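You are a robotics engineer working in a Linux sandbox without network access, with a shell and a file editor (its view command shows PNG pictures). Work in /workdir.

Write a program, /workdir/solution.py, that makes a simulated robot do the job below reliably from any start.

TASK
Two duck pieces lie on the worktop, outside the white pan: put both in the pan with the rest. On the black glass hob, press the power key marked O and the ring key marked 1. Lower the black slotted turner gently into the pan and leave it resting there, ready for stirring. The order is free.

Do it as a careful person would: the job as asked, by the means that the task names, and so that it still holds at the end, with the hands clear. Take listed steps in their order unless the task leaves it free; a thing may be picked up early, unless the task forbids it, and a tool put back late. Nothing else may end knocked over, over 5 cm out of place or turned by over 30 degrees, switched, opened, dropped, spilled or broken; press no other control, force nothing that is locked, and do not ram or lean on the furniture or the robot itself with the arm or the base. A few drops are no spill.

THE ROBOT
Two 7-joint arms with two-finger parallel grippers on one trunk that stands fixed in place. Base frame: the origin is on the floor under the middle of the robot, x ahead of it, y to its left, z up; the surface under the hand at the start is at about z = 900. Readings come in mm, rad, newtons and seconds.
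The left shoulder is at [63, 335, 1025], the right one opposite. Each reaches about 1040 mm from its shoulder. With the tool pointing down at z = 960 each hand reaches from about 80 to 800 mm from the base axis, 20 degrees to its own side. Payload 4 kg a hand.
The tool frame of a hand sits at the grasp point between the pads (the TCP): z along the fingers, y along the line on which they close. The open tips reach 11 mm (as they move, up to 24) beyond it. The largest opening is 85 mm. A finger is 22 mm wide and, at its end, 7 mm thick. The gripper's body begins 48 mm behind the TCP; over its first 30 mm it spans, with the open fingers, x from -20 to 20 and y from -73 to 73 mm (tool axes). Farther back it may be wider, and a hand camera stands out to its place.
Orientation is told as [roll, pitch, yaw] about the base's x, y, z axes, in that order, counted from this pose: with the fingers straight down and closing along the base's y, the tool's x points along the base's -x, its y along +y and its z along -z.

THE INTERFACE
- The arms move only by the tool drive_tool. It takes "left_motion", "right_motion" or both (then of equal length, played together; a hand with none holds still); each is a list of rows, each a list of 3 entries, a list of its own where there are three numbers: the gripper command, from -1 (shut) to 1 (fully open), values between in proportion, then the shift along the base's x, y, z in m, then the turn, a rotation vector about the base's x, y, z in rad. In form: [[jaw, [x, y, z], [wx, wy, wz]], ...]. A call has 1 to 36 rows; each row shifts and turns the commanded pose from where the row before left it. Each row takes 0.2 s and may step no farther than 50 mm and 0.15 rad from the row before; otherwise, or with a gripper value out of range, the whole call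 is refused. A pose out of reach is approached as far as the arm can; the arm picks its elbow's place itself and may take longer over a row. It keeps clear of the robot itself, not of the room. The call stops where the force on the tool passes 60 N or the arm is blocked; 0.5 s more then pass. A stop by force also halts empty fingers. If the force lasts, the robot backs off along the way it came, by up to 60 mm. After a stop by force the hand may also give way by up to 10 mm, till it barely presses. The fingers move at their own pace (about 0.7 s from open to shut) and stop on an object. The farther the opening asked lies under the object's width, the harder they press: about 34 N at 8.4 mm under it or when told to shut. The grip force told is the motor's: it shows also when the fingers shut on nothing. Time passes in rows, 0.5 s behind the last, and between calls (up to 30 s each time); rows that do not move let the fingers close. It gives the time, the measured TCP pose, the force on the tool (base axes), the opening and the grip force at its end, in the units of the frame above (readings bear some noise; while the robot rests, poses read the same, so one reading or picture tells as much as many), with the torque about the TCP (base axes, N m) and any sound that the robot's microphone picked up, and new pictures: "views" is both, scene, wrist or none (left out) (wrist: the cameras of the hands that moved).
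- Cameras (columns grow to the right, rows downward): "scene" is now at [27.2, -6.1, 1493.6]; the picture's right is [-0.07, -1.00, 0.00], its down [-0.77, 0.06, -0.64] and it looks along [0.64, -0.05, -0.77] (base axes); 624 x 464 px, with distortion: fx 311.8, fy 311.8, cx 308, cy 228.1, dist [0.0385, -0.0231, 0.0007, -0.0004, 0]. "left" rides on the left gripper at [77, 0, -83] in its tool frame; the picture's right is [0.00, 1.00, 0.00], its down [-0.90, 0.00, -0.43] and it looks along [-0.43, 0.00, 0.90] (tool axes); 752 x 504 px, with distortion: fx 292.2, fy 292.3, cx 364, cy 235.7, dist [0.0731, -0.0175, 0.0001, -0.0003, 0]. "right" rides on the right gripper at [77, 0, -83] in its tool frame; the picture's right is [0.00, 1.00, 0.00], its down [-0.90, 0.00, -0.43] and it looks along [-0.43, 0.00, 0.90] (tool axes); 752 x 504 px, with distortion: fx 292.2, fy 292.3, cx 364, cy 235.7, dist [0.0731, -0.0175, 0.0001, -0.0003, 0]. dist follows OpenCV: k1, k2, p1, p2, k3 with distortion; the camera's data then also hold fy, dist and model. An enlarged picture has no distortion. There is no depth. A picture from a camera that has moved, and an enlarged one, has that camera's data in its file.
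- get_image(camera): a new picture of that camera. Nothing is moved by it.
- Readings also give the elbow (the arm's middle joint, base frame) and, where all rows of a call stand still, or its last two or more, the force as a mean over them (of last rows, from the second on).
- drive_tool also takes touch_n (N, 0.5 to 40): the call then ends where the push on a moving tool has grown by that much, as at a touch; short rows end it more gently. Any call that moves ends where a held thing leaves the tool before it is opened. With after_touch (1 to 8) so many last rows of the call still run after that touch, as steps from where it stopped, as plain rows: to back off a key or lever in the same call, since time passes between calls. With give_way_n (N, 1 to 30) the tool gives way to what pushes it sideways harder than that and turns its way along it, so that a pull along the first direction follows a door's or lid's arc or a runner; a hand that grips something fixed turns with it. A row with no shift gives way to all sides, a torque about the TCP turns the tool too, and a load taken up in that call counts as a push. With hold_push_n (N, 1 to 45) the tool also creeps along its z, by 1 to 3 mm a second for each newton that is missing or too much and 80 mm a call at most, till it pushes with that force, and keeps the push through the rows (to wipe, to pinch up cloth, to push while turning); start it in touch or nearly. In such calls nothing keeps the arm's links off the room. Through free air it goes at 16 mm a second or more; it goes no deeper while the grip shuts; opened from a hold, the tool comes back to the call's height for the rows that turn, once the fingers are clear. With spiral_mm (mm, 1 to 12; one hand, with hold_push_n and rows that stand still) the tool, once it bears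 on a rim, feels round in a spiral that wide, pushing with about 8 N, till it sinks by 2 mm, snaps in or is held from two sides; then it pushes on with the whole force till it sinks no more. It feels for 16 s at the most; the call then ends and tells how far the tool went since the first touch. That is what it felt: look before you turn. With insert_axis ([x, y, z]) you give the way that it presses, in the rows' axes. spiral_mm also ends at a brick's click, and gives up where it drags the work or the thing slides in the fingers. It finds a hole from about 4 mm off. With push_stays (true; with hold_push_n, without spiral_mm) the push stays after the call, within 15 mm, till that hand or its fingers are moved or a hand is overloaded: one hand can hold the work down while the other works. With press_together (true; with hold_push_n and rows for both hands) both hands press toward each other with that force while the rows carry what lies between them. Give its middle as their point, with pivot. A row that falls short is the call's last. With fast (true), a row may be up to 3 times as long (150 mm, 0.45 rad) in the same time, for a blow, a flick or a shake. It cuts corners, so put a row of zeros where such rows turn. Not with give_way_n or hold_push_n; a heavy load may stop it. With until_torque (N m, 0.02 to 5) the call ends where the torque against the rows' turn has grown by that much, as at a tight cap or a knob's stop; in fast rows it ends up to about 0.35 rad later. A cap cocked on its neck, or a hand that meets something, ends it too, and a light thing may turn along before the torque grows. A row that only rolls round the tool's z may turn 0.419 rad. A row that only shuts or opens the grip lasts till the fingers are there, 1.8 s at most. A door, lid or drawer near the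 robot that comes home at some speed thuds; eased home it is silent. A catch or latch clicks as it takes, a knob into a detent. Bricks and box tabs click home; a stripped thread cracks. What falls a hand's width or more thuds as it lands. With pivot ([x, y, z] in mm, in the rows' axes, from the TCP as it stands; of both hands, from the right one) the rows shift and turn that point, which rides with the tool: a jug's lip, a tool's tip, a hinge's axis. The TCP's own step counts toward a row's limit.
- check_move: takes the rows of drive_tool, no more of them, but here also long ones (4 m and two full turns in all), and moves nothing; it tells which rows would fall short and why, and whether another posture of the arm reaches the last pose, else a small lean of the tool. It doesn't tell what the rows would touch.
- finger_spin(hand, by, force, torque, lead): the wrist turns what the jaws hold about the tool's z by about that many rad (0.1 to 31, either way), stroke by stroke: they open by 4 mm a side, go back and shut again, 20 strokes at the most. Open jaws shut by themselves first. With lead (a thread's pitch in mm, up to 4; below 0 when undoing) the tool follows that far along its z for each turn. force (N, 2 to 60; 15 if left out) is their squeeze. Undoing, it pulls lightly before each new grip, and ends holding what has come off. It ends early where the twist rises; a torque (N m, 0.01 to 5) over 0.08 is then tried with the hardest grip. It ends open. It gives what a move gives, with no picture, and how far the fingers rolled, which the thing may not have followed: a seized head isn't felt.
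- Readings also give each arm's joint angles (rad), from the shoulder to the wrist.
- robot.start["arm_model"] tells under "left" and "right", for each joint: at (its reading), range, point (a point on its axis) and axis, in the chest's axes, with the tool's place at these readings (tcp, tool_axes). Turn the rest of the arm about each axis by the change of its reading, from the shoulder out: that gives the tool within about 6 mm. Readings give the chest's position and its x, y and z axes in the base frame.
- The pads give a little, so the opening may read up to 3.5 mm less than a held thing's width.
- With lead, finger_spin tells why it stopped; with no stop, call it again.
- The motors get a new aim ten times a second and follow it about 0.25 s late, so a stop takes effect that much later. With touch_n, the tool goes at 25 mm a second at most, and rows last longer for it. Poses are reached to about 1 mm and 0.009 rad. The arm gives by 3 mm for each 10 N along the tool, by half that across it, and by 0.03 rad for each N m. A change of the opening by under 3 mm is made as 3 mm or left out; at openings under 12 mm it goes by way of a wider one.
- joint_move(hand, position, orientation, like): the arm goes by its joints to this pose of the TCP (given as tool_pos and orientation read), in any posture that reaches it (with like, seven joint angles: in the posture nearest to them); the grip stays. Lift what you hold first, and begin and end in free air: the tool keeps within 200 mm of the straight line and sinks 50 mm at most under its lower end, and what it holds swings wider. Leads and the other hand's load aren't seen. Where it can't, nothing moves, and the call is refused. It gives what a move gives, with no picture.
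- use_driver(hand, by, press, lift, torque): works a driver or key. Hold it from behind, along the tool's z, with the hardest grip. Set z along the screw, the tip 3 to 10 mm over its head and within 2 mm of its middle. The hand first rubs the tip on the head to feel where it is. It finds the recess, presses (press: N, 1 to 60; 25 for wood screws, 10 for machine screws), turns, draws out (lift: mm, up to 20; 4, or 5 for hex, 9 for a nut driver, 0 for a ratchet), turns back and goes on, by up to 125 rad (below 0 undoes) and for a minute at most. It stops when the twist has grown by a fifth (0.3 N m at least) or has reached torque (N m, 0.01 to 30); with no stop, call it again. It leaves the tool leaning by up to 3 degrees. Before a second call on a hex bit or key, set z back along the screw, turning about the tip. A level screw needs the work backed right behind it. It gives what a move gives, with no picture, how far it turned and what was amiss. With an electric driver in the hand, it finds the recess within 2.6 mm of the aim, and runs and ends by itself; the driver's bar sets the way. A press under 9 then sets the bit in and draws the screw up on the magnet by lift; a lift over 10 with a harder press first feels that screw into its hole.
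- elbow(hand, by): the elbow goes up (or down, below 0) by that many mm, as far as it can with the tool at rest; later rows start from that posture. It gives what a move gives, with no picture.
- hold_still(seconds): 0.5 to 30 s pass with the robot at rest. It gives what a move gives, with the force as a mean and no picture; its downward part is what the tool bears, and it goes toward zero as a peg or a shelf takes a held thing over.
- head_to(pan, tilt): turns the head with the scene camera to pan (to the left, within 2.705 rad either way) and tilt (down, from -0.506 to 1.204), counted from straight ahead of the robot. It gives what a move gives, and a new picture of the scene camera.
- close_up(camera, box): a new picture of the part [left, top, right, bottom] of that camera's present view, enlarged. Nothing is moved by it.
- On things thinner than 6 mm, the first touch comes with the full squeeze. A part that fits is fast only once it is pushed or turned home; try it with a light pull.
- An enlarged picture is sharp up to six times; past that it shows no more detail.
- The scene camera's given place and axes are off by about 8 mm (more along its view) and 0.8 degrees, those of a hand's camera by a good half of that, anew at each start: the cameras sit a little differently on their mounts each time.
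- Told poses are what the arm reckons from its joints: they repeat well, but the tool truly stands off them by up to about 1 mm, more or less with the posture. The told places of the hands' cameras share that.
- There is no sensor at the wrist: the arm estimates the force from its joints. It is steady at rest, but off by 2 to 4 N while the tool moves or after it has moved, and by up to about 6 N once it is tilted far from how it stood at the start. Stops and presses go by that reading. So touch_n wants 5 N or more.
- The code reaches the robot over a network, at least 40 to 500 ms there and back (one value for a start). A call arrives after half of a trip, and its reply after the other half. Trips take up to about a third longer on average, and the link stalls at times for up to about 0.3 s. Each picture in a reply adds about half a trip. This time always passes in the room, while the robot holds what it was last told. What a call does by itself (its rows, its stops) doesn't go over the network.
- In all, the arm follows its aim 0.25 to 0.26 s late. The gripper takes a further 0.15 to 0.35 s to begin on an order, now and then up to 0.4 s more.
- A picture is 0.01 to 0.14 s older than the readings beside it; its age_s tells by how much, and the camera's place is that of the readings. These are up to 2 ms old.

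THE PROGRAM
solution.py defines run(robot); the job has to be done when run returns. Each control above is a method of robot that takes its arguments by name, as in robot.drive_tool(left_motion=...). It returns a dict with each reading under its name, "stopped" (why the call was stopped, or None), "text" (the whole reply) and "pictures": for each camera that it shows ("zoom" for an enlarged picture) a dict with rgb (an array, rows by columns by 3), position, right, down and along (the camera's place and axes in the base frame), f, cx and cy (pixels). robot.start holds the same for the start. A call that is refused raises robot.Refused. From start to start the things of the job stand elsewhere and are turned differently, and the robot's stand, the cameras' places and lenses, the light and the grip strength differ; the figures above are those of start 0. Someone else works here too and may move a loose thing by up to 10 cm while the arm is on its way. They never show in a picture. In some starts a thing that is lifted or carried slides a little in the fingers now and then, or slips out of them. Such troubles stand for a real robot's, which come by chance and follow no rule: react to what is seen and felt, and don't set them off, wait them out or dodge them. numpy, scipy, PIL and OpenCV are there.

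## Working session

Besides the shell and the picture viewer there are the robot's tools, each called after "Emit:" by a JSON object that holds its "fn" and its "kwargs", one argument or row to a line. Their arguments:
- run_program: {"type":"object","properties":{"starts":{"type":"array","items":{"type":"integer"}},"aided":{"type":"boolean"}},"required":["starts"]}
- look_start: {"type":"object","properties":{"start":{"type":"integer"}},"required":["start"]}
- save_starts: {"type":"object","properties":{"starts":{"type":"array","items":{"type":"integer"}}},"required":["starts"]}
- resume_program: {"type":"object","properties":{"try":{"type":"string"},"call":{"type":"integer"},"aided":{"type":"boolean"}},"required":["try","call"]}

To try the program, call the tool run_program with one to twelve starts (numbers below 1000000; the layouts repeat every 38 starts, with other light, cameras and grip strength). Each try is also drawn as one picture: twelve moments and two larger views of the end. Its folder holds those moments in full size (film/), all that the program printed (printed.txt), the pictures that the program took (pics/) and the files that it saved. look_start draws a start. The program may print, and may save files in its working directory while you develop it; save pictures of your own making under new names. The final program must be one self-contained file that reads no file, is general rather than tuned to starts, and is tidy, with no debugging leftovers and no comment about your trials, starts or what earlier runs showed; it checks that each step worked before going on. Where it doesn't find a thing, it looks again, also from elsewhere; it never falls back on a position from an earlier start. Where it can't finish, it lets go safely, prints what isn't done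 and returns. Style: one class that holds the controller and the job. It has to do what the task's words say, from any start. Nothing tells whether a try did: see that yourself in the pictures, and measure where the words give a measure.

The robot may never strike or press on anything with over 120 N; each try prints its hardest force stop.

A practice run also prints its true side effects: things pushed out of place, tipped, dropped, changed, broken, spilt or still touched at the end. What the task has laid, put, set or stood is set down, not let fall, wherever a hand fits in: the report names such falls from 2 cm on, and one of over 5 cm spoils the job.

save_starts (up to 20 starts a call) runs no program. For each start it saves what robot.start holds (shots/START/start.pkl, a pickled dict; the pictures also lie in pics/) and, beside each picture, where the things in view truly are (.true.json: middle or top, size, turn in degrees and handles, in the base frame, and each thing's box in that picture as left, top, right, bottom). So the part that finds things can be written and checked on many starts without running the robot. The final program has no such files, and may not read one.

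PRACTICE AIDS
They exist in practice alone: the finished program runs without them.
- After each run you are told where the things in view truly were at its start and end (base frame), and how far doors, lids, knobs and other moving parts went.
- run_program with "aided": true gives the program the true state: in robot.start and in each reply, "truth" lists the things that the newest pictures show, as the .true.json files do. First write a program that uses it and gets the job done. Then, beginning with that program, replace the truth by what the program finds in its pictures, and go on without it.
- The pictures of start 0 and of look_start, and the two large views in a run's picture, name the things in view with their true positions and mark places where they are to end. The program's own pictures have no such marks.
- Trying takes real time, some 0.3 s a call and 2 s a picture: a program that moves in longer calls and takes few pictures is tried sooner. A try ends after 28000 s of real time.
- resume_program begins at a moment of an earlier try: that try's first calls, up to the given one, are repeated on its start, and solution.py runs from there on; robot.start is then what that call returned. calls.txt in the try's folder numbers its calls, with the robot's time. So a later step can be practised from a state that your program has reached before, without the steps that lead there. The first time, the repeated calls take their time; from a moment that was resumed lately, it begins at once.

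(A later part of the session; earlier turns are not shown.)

View /workdir/runs/019_start64/film.png

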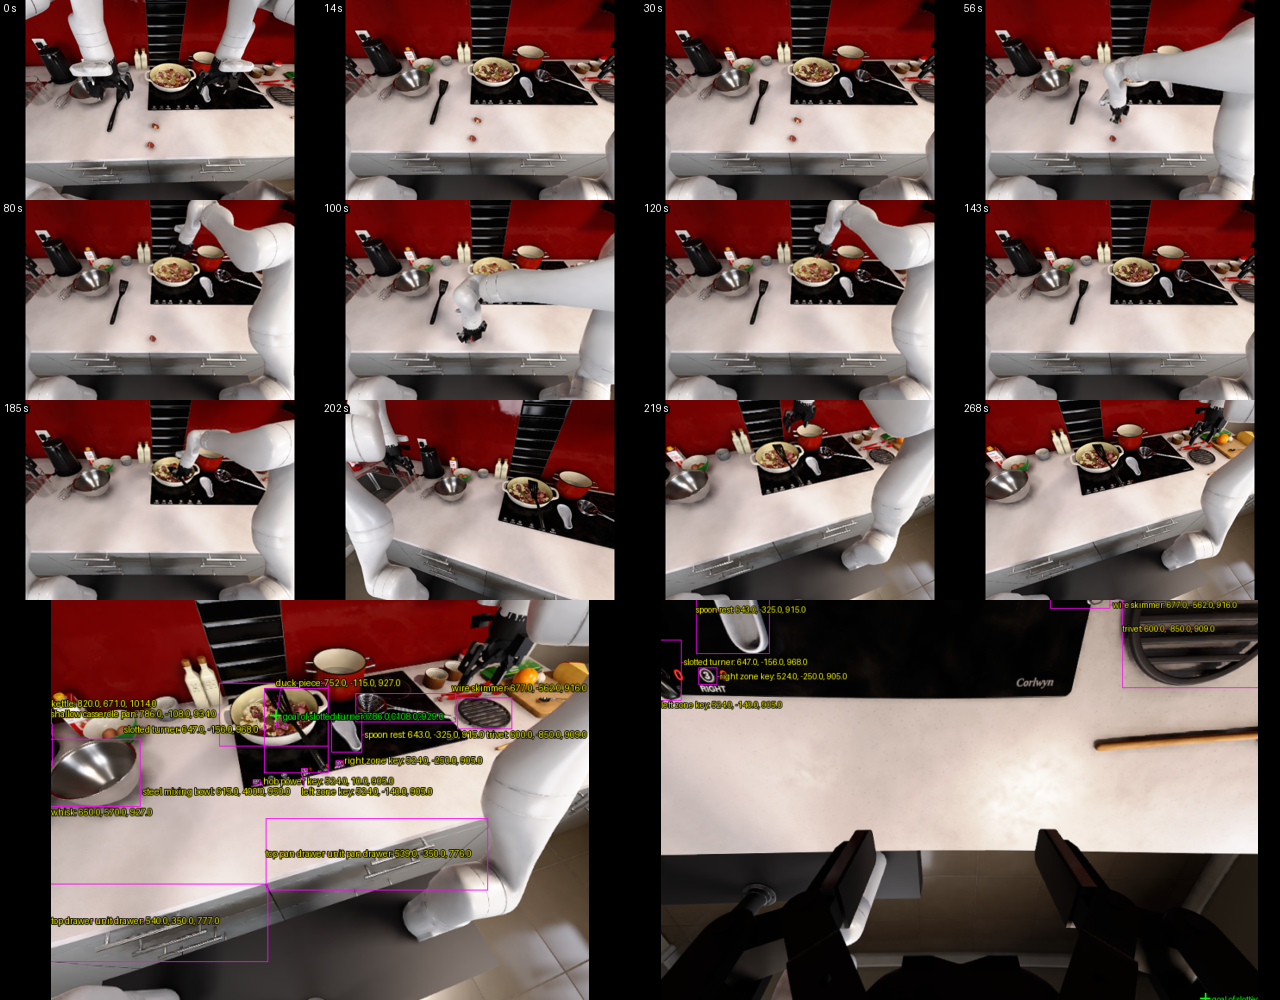

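```bash
cd /workdir && ls runs | tail -15 && cat runs/019_start64/calls.txt | sed -n 85,130p && ls runs/019_start64/pics | grep png | tr '\n' ' '
```

```text
018_start58
018_start60
018_start61
019_start104
019_start105
019_start106
019_start112
019_start62
019_start64
019_start65
019_start69
019_start70
019_start71
019_start73
019_start75
85 175.9 s drive_tool
86 177.6 s drive_tool
87 185.0 s drive_tool
88 186.6 s drive_tool
89 187.9 s drive_tool
90 190.0 s drive_tool
91 191.7 s drive_tool
92 191.8 s get_image
93 196.2 s drive_tool
94 199.0 s joint_move
95 199.2 s get_image
96 202.2 s head_to
97 202.5 s get_image
98 205.8 s head_to
99 206.1 s get_image
100 210.9 s drive_tool
101 211.1 s get_image
102 213.8 s joint_move
103 218.5 s drive_tool
104 218.7 s get_image
105 221.4 s joint_move
106 226.7 s drive_tool
107 226.8 s get_image
108 230.9 s drive_tool
109 231.2 s get_image
110 232.2 s close_up
111 234.8 s drive_tool
112 236.8 s drive_tool
113 240.5 s drive_tool
114 241.8 s drive_tool
115 243.5 s drive_tool
116 245.0 s drive_tool
117 246.9 s drive_tool
118 247.1 s get_image
119 248.2 s close_up
120 250.4 s drive_tool
121 252.6 s drive_tool
122 256.1 s drive_tool
123 257.4 s drive_tool
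124 259.1 s drive_tool
125 260.6 s drive_tool
126 261.9 s drive_tool
127 262.1 s get_image
128 263.1 s close_up
129 265.4 s drive_tool
130 268.3 s joint_move
000_left.png 000_right.png 000_scene.png 005_scene.png 006_scene.png 008_left.png 012_right.png 016_scene.png 018_right.png 021_right.png 040_right.png 051_right.png 055_scene.png 057_right.png 060_right.png 078_right.png 088_right.png 091_scene.png 092_scene.png 094_right.png 097_right.png 107_right.png 116_right.png 120_scene.png 121_scene.png 122_scene.png 123_scene.png 124_scene.png 126_left.png 130_right.png 133_right.png 136_right.png 137_zoom.png 146_right.png 147_zoom.png 156_right.png 157_zoom.png 
```

```bash
cd /workdir && sed -n 1,480p dev/main.py
```

```text
"""Put two duck pieces in the pan, rest the turner in it and switch on ring 1 of the hob.

Lengths are in mm, angles in rad, places in the robot's base frame. A pose is a pair of a place
and a rotation matrix. The head camera finds things; a hand camera finds them again from close by
just before the hand acts.
"""
from itertools import product

import cv2
import numpy as np
from scipy import ndimage
from scipy.spatial import Delaunay
from scipy.spatial.transform import Rotation

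DEG = np.pi / 180
UP = np.array([0.0, 0.0, 1.0])

# The robot.
SIDE = {"left": 1, "right": -1}
FULL_OPENING = 85.0
JAW_STEP = 3.1                          # the least change of the opening that the gripper makes
LIGHT_GRIP = 4.0                        # N
WRIST_TO_TCP = 310.0
WRIST_RANGE = (275.0, 714.0)            # usable distances from the shoulder to the wrist
TIP_REACH = 23.5                        # of the nearly shut fingertips beyond the TCP
CAMERA_AHEAD = np.diag([1.0, -1.0, -1.0])   # fingers down, hand camera on the side of +x

EASY_POSTURE = [0.0, 0.4, 0.6, 1.1, -0.2, 1.7, 0.6]       # joint angles far from every limit
HEAD_VIEWS = ((0.0, 0.85), (0.3, 0.75), (-0.3, 0.95))     # pan, tilt
AHEAD = np.array([620.0, 0.0, 913.0])   # the middle of what the arms reach on the worktop

# Heights in the kitchen.
WORKTOP = 900.0
GLASS = WORKTOP + 5
PAN_FLOOR = GLASS + 5
PAN_RIM = GLASS + 58
BOWL_RIM = WORKTOP + 100
HOVER = WORKTOP + 140                   # a TCP this high carries things over both rims
CLOSE_LOOKS = ((25, HOVER + 20), (-15, HOVER - 25), (0, HOVER + 110))   # TCP short of a piece, and its height

# Shapes of the things.
PAN_RADIUS = 151.0
PAN_OVER_HANDLES = 188.0
PAN_CELLS = np.moveaxis(np.mgrid[-160:161, -160:161], 0, -1)    # a grid round the pan's middle
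BOWL_RADIUS = 105.0
DUCK_HEIGHT = 27.0
DUCK_MARGIN = 30.0                      # the fingers come down this much wider than the piece
KEY_RADIUS = 9.3
KEYS = {"O": 130.0, "-": 85.0, "+": 45.0, "1": -20.0, "2": -75.0, "3": -130.0}   # along the row
KEY_TILT = 30 * DEG                     # leaning back this much, the hand passes under no handle
DIGIT_BESIDE_KEY = -21.0
TURNER_ALONG = np.array([-168, -150, -100, -70, -45, -10, 25, 45, 56, 75, 100, 130, 160])
TURNER_HALF_WIDTH = np.array([6, 10, 10.5, 9.5, 8, 6.5, 7, 11, 14.5, 19, 23, 28, 29])
TURNER_UNDERSIDE = np.array([2, 0, 2, 5, 9, 12, 7, 3, 1, 0, 7, 17, 27])
TURNER_ON_RIM = np.array([-98.0, 0.0, 2.0])     # the point of the handle that is laid on the rim
TURNER_OPENING = 48.0
BLADE_FIRST = 4 * DEG                   # held this much steeper than it will lie, the blade lands first


class Trouble(Exception):
    """A step didn't go as planned; the job looks again and retries."""


class Cook:
    """The controller and the job."""

    def __init__(self, robot):
        self.robot = robot
        self.readings = dict(robot.start)
        self.opening = dict.fromkeys(SIDE, FULL_OPENING)
        self.taken_at = dict.fromkeys(SIDE)     # while a hand holds something: the pose where it took it
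        chest = np.array(robot.start["chest position"])
        self.shoulder = {hand: chest + robot.start["arm_model"][hand]["point"][1] for hand in SIDE}
        self.white = {name: self.white_of(shot) for name, shot in robot.start["pictures"].items()}
        self.whole = {}                 # each camera's latest whole picture
        self.main = self.helper = None  # the hand on the side of the pan, and the other one
        self.pan = self.bowl = self.panel = None
        self.failed_grips = []          # the lines along which the present duck piece didn't hold
        self.meat = self.loose = None   # maps over PAN_CELLS: the meat, and nearness to grains and oil

    # ------------------------------------------------------------------ geometry

    @staticmethod
    def unit(heading):
        return np.array([np.cos(heading), np.sin(heading), 0.0])

    @staticmethod
    def wrap(angle, near=0.0):
        return near + (angle - near + np.pi) % (2 * np.pi) - np.pi

    @staticmethod
    def attitude(heading, tilt=0.0, roll=0.0):
        """Fingers down, tipped by tilt toward heading; the hand camera is on that side."""
        return Rotation.from_euler("ZXY", [heading, roll, -tilt]).as_matrix() @ CAMERA_AHEAD

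    @staticmethod
    def frame(place, heading, pitch=0.0):
        """A thing's own frame: x toward heading, dipping by pitch."""
        return place, Rotation.from_euler("ZY", [heading, pitch]).as_matrix()

    @staticmethod
    def relative(pose, frame):
        return frame[1].T @ (pose[0] - frame[0]), frame[1].T @ pose[1]

    @staticmethod
    def absolute(pose, frame):
        return frame[0] + frame[1] @ pose[0], frame[1] @ pose[1]

    def angles(self, rotation, near):
        heading, roll, pitch = Rotation.from_matrix(rotation @ CAMERA_AHEAD).as_euler("ZXY")
        return np.array([self.wrap(heading, near), -pitch, roll])

    def bearing(self, hand, place):
        x, y = place[:2] - self.shoulder[hand][:2]
        return np.arctan2(y, x)

    def reaches(self, hand, place, rotation):
        """Whether the elbow and the wrist joints have room to spare in this pose."""
        wrist = place - WRIST_TO_TCP * rotation[:, 2]
        distance = np.linalg.norm(wrist - self.shoulder[hand])
        bearing = self.bearing(hand, wrist)
        twist = self.angles(rotation, bearing)[0] - bearing
        return WRIST_RANGE[0] < distance < WRIST_RANGE[1] and abs(twist) < 140 * DEG and wrist[0] > 170

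    def within_reach(self, hand, place, least_tilt=0):
        """The most upright pose at a place, or as near to it as the hand gets."""
        heading = self.bearing(hand, place)
        for short, tilt in product(range(0, 400, 20), range(least_tilt, 46, 5)):
            pose = place - short * self.unit(heading), self.attitude(heading, tilt * DEG)
            if self.reaches(hand, *pose):
                return pose
        return place, self.attitude(heading)

    def gap(self, points):
        """How far points stay from the keys, from the pan and the mixing bowl, and from under their rims."""
        shapes = [(self.pan, PAN_OVER_HANDLES, PAN_RIM), (self.bowl, BOWL_RADIUS, BOWL_RIM)]
        shapes += [(self.on_panel(key), 2 * KEY_RADIUS, GLASS + 20) for key in KEYS.values()]
        gap = np.inf
        for centre, radius, top in shapes:
            if centre is not None:
                beside = np.linalg.norm(points[:, :2] - centre[:2], axis=1) - radius
                gap = min(gap, np.maximum(beside, points[:, 2] - top).min())
        return gap

    def clearance(self, place, rotation, opening):
        """The gap that the gripper and its camera leave."""
        half = opening / 2
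        sections = [(11, half + 7, 20), (13, half + 16, -10), (14, half + 32, -28),
                    (16, half / 2 + 50, -52), (18, half / 4 + 63, -73), (37, 37, -110)]
        hull = [(a * x, b * y, z) for x, y, z in sections for a in (-1, 0, 1) for b in (-1, 1)]
        hull += list(product((55, 100), (-22, 22), (-62,)))
        return self.gap(place + np.array(hull) @ rotation.T)

    # ------------------------------------------------------------------ motion

    def pose(self, hand):
        turn = Rotation.from_euler("xyz", self.readings[hand + "_orientation"]).as_matrix()
        return np.array(self.readings[hand + "_tool_pos"]), turn @ np.diag([-1.0, 1.0, -1.0])

    def note(self, reply):
        self.readings.update(reply)
        return reply

    def row(self, hand, shift=(0, 0, 0), turn=(0, 0, 0)):
        jaw = 2 * self.opening[hand] / FULL_OPENING - 1
        return [float(jaw), [float(v) / 1000 for v in shift], [float(v) for v in turn]]

    def drive(self, hand, rows, **options):
        """Play the rows and tell why they were stopped, if they were."""
        try:
            stopped = self.note(self.robot.drive_tool(**{hand + "_motion": rows}, **options))["stopped"]
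        except self.robot.Refused as refusal:
            raise Trouble(f"a move was refused ({refusal})") from refusal
        empty = self.readings[hand + "_grip_width"] < 4 or self.readings[hand + "_gripper_force"] < 1
        if self.taken_at[hand] and (empty or "left the" in (stopped or "")):
            self.taken_at[hand] = None
            raise Trouble("it slipped out of the fingers")
        return stopped

    def move(self, hand, place, rotation=None, step=40.0):
        """Go straight to a pose, easing in and out, the wrist turning the way that it has room."""
        for _ in range(3):
            here, now = self.pose(hand)
            rotation = now if rotation is None else rotation
            joints = self.readings[hand + "_joint angles"]
            first = self.angles(now, -SIDE[hand] * (joints[0] - joints[2] + joints[6]))
            last = self.angles(rotation, self.bearing(hand, place - WRIST_TO_TCP * rotation[:, 2]))
            length = max(np.linalg.norm(place - here) / step, np.linalg.norm(last - first) / 0.125)
            count = int(np.ceil(length)) + 2
            pace = np.minimum(np.minimum(np.arange(1, count + 1), np.arange(count, 0, -1)), 2)
            shares = np.r_[0, np.cumsum(pace)] / pace.sum()
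            turns = [self.attitude(*(first + share * (last - first))) for share in shares]
            rows = [self.row(hand, (place - here) * (shares[i + 1] - shares[i]),
                             Rotation.from_matrix(turns[i + 1] @ turns[i].T).as_rotvec())
                    for i in range(count)]
            stopped = self.drive(hand, rows[:36])
            here, now = self.pose(hand)
            if np.linalg.norm(place - here) < 4 and Rotation.from_matrix(rotation @ now.T).magnitude() < 0.04:
                return
            if stopped and "force" in stopped:
                break
        raise Trouble(f"the {hand} hand didn't get where it should ({stopped})")

    def rise(self, hand, height):
        place = self.pose(hand)[0]
        if place[2] < height - 5:
            self.move(hand, np.r_[place[:2], height], step=25)

    def lower(self, hand, height):
        """Sink slowly to a height or to a touch, and tell whether it touched.

        The force is only an estimate, so a touch counts when it is felt twice at the same height.
        """
        felt_at = np.inf
        for _ in range(8):
            drop = self.pose(hand)[0][2] - height
            count = int(np.ceil(drop / 1.6))
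            if count < 1:
                break
            touched = self.drive(hand, [self.row(hand, -UP * drop / count)] * min(count, 36), touch_n=5.5)
            if touched and felt_at - self.pose(hand)[0][2] < 2:
                return True
            if touched:
                felt_at = self.pose(hand)[0][2]
            elif count <= 36:
                break
        return False

    def reach_down(self, hand, place, rotation):
        """Bring the open fingers down round a thing on the worktop."""
        self.move(hand, place + 35 * UP, rotation, step=18)
        if self.lower(hand, place[2] + 1) and self.pose(hand)[0][2] > place[2] + 7:
            raise Trouble("a finger met something on the way down")
        self.lower(hand, place[2])

    def set_opening(self, hand, *openings):
        rows = []
        for opening in openings:
            self.opening[hand] = opening
            rows.append(self.row(hand))
        self.drive(hand, rows)

    def close_lightly(self, hand, widths):
        """Shut the fingers by half steps till they just press; each is a step back and a longer one on."""
        self.set_opening(hand, widths[1])
        while self.readings[hand + "_gripper_force"] < LIGHT_GRIP and self.opening[hand] > widths[0]:
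            self.set_opening(hand, self.opening[hand] + JAW_STEP, self.opening[hand] - JAW_STEP / 2)

    def confirm_grasp(self, hand, widths):
        width = self.readings[hand + "_grip_width"]
        if not widths[0] < width < widths[1] or self.readings[hand + "_gripper_force"] < LIGHT_GRIP:
            raise Trouble(f"the fingers shut at {width:.0f} mm")
        self.taken_at[hand] = self.pose(hand)
        return width

    def release(self, hand, margin):
        self.taken_at[hand] = None
        self.set_opening(hand, min(self.readings[hand + "_grip_width"] + margin, FULL_OPENING))

    def park(self, hand):
        """Take the open hand up and to its own side, out of the head camera's view, in an easy posture."""
        place = np.array([450.0, SIDE[hand] * 560.0, 1160.0])
        here = self.pose(hand)[0]
        if np.linalg.norm(place - here) < 20:
            return
        self.rise(hand, HOVER)
        self.opening[hand] = FULL_OPENING
        if here[2] < 1125:
            self.move(hand, *self.within_reach(hand, np.array([480.0, 0.7 * here[1] + 0.3 * place[1], 1130.0])))
        try:
            self.note(self.robot.joint_move(hand=hand, position=place.tolist(), orientation=[0, 0, np.pi],
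                                            like=EASY_POSTURE))
        except self.robot.Refused:
            self.move(hand, place, self.attitude(0.0))

    def set_down(self, hand, place, rotation):
        """Carry what the hand holds to a pose on the worktop, and let go there."""
        self.rise(hand, HOVER)
        self.move(hand, np.r_[place[:2], HOVER], rotation, step=25)
        self.move(hand, place + 25 * UP, step=15)
        self.lower(hand, place[2] - 1)
        self.release(hand, 20)

    def let_go_safely(self):
        """Put back what a hand still holds, free the fingers and withdraw both hands."""
        for hand in SIDE:
            try:
                if self.taken_at[hand]:
                    self.set_down(hand, *self.taken_at[hand])
            except Trouble as trouble:
                print("While putting back:", trouble)
            try:
                if self.taken_at[hand]:
                    self.lower(hand, WORKTOP + TIP_REACH)
                if self.readings[hand + "_gripper_force"] > 1:
                    self.release(hand, 18)
                self.park(hand)
            except Trouble as trouble:
                print("While withdrawing:", trouble)

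    # ------------------------------------------------------------------ pictures

    @staticmethod
    def white_of(shot):
        """A camera's colour cast, from the bright worktop that fills much of its picture."""
        pixels = shot["rgb"].reshape(-1, 3).astype(np.float32)
        pixels = pixels[pixels.max(axis=1) < 252]
        level = pixels.min(axis=1)
        colour = np.median(pixels[level >= np.percentile(level, 65)], axis=0)
        return colour / colour.mean()

    @staticmethod
    def project(shot, points):
        rays = points - shot["position"]
        depth = np.maximum(rays @ shot["along"], 1.0)
        x, y = rays @ shot["right"] / depth, rays @ shot["down"] / depth
        k1, k2 = shot.get("dist", (0, 0))[:2]
        square = np.minimum(x * x + y * y, 3.0)
        gain = shot["f"] * (1 + k1 * square + k2 * square ** 2)
        return gain * x + shot["cx"], gain * y + shot["cy"]

    def picture(self, camera, around=None, half=None):
        """A new picture; with around and half, enlarged to that patch of the worktop."""
        if around is None:
            shot = self.whole[camera] = self.note(self.robot.get_image(camera=camera))["pictures"][camera]
        else:
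            corners = around + np.array(list(product((-1, 1), (-1, 1), (0,)))) * (*half, 0)
            columns, rows = self.project(self.whole[camera], corners)
            height, width = self.whole[camera]["rgb"].shape[:2]
            box = [max(columns.min(), 0), max(rows.min(), 0), min(columns.max(), width), min(rows.max(), height)]
            shot = self.note(self.robot.close_up(camera=camera, box=[int(v) for v in box]))["pictures"]["zoom"]
        shot = dict(shot, rgb=shot["rgb"] / self.white[camera])
        if camera in SIDE:
            shot["gripper"] = (*self.pose(camera), self.readings[camera + "_grip_width"], bool(self.taken_at[camera]))
        return shot

    def top_view(self, shot, centre, half, cell, relief=None):
        """The picture laid on the level of centre, or on heights relief(places): colours, what is seen, places."""
        steps = [np.arange(-int(h / cell), int(h / cell) + 1) * cell for h in half]
        places = centre + np.stack(np.meshgrid(*steps, [0.0], indexing="ij"), axis=-1)[:, :, 0]
        if relief:
            places[..., 2] = relief(places)
        columns, rows = self.project(shot, places)
        rgb = shot["rgb"].astype(np.float32)
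        seen = (columns > 1) & (rows > 1) & (columns < rgb.shape[1] - 2) & (rows < rgb.shape[0] - 2)
        if "gripper" in shot:
            place, rotation, opening, holding = shot["gripper"]
            eye, rays = (shot["position"] - place) @ rotation, (places - shot["position"]) @ rotation
            tips = TIP_REACH + (14 if holding else 6) - 12.5 * (opening / FULL_OPENING) ** 2.5
            gap = -10 if holding else opening / 2 - 6
            for x in (-14, 0, 26 if holding else 16):
                hit = eye + rays * ((x - eye[0]) / np.minimum(rays[..., :1], -1e-6))
                aside, ahead = np.abs(hit[..., 1]), hit[..., 2]
                inner = gap - 0.8 * np.maximum(-22 - ahead, 0)
                outer = opening / 2 + 18 + 0.9 * (tips - ahead)
                seen &= ~((ahead < tips) & (aside > inner) & (aside < outer)) & (ahead > -44)
        view = cv2.remap(rgb, columns.astype(np.float32), rows.astype(np.float32), cv2.INTER_LINEAR,
                         borderMode=cv2.BORDER_REPLICATE)
        return view, seen, places

    @staticmethod
    def disc(diameter, cell):
        size = 2 * max(int(diameter / cell / 2), 1) + 1
        return cv2.getStructuringElement(cv2.MORPH_ELLIPSE, (size, size))

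    @staticmethod
    def redness(view):
        return (view[..., 0] - view[..., 1]) / (view[..., 0] + view[..., 1] + 25)

    def match(self, evidence, seen, places, shape, size, headings=(0.0,), scales=(1.0,), allowed=True):
        """Where, among the allowed cells, a shape fits best: (score, place, heading).

        shape(along, across) gives the cells where evidence should be 1, and one or more sets where it
        should be 0. The score is the least difference of their means; unseen cells don't count.
        """
        cell = places[1, 0, 0] - places[0, 0, 0]
        steps = np.arange(-int(size / cell), int(size / cell) + 1) * cell
        x, y = np.meshgrid(steps, steps, indexing="ij")
        seen = seen.astype(np.float32)
        evidence = (evidence.astype(np.float32) - 0.5) * seen
        best = (-np.inf, None, None)
        for heading, scale in product(headings, scales):
            cos, sin = np.cos(heading) / scale, np.sin(heading) / scale
            on, *offs = shape(x * cos + y * sin, y * cos - x * sin)
            kernels = np.array([on / on.sum() - off / off.sum() for off in offs], np.float32)
            fit = np.min([cv2.filter2D(evidence, -1, kernel, borderType=cv2.BORDER_CONSTANT) for kernel in kernels], 0)
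            share = cv2.filter2D(seen, -1, np.abs(kernels).mean(axis=0) / 2, borderType=cv2.BORDER_CONSTANT)
            fit *= allowed / np.sqrt(np.maximum(share, 0.4))
            peak = np.unravel_index(fit.argmax(), fit.shape)
            if fit[peak] > best[0]:
                best = (float(fit[peak]), places[peak], heading)
        return best

    # ------------------------------------------------------------------ finding things

    def find_pan(self, shot, near, half, cell):
        """The pan is bright inside its thin black rim."""
        view, seen, places = self.top_view(shot, np.r_[near[:2], PAN_RIM], half, cell)
        grey = view[..., :2].mean(axis=2)
        bright = grey / (cv2.dilate(grey, self.disc(20, cell)) + 20)

        def rim(along, across):
            out = np.hypot(along, across) - PAN_RADIUS
            return (out > -7 - 2 * cell) & (out < -3 - cell / 2), np.abs(out) < 1 + cell / 2

        return self.match(bright, seen, places, rim, 165, scales=np.arange(0.97, 1.031, 0.01))

    def find_bowl(self, shot, near, half, cell):
        """The steel bowl shows as a circle of edges with plain worktop round it."""
        view, seen, places = self.top_view(shot, np.r_[near[:2], BOWL_RIM], half, cell)
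        edges = ndimage.gaussian_gradient_magnitude(np.log(view[..., 1] + 20), 0.8)

        def rim(along, across):
            out = np.hypot(along, across) - BOWL_RADIUS
            return np.abs(out + 1) < 1.5 + cell / 2, (out > 3 + 2 * cell) & (out < 12 + 3 * cell)

        return self.match(np.minimum(edges / 0.1, 1), seen, places, rim, 135, scales=np.arange(0.96, 1.041, 0.02))

    def find_panel(self, shot, near, half, cell, headings):
        """The row of white rings on the black glass."""
        view, seen, places = self.top_view(shot, np.r_[near[:2], GLASS + 1], half, cell)
        grey = view.min(axis=2)
        ground = cv2.morphologyEx(grey, cv2.MORPH_OPEN, self.disc(26, cell))
        marks = np.clip((grey - ground) / (3 * ground + 70), 0, 1)

        def rings(along, across):
            out = np.min([np.hypot(along, across - key) for key in KEYS.values()], axis=0) - KEY_RADIUS
            on = np.abs(out + 0.4 * cell - 0.5) < 0.4 + 0.6 * cell
            return on, (out > 1.5 + cell) & (out < 6 + 2 * cell) & (along > -9)

        return self.match(marks, seen, places, rings, 155, headings, scales=(0.98, 1.0, 1.02))

    def match_turner(self, dark, seen, places, near, within, headings):
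        """The turner's outline, with lighter ground on both sides and its middle within this far of near."""
        cell = places[1, 0, 0] - places[0, 0, 0]

        def outline(along, across):
            width = np.interp(along, TURNER_ALONG, TURNER_HALF_WIDTH)
            out = np.maximum(np.abs(across) - width, np.abs(along + 3) - 163)
            round_it = (out > cell / 2) & (out < 12 + cell)
            return (out < 0) / (width + 10), round_it & (across > 0), round_it & (across < 0)

        allowed = np.linalg.norm((places - near)[..., :2], axis=2) < within
        return self.match(dark, seen, places, outline, 185, headings, allowed=allowed)

    def find_turner(self, shot, near, within, cell, headings, relief=None):
        """On the worktop it is much darker than the ground nearby, also in shade."""
        view, seen, places = self.top_view(shot, near, (within + 185, within + 185), cell, relief)
        grey = view.max(axis=2) * seen
        ground = np.maximum(cv2.morphologyEx(grey, cv2.MORPH_CLOSE, self.disc(90, cell)), 0.4 * grey.max())
        dark = np.clip((0.75 - (grey + 12) / (ground + 12)) / 0.4, 0, 1)
        return self.match_turner(dark, seen, places, near, within, headings)

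    def find_turner_in_pan(self, shot):
        """Inside the rim it is the only black thing."""
        view, seen, places = self.top_view(shot, self.pan - 15 * UP, (315, 315), 2)
        seen &= np.linalg.norm((places - self.pan)[..., :2], axis=2) < PAN_RADIUS - 12
        grey = view.max(axis=2)
        dark = np.clip((0.3 - grey / np.percentile(grey[seen], 80)) / 0.2, 0, 1)
        return self.match_turner(dark, seen, places, self.pan, 130, np.arange(0, 360, 3) * DEG)

    def find_ducks(self, shot, near, half, cell):
        """Middles and outlines of the meat-red lumps outside the pan and the bowl, the nearest first."""
        view, seen, places = self.top_view(shot, np.r_[near[:2], WORKTOP + DUCK_HEIGHT / 2], half, cell)
        view = cv2.GaussianBlur(view, (0, 0), 0.7)
        red, surplus = self.redness(view), view[..., 0] - view[..., 1]
        flesh = (surplus > 20) & (red < 0.5) & (view[..., 1] - view[..., 2] < 0.4 * surplus)
        meat = ((red > 0.09) & (surplus > 14) & seen).astype(np.uint8)
        meat = cv2.morphologyEx(meat, cv2.MORPH_CLOSE, self.disc(9, cell))
        labels, count = ndimage.label(cv2.morphologyEx(meat, cv2.MORPH_OPEN, self.disc(7, cell)))
        ducks = []
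        for label in range(1, count + 1):
            lump = labels == label
            if not 200 < lump.sum() * cell ** 2 < 3200 or np.median(surplus[lump]) < 28 or flesh[lump].mean() < 0.25:
                continue
            # White fat and glare show no red, but the thin line of skin round them does.
            whole = meat & cv2.dilate(lump.astype(np.uint8), self.disc(24, cell))
            outline = cv2.convexHull(places[whole > 0, :2].astype(np.float32))
            narrow, wide = sorted(cv2.minAreaRect(outline)[1])
            moments = cv2.moments(outline)
```

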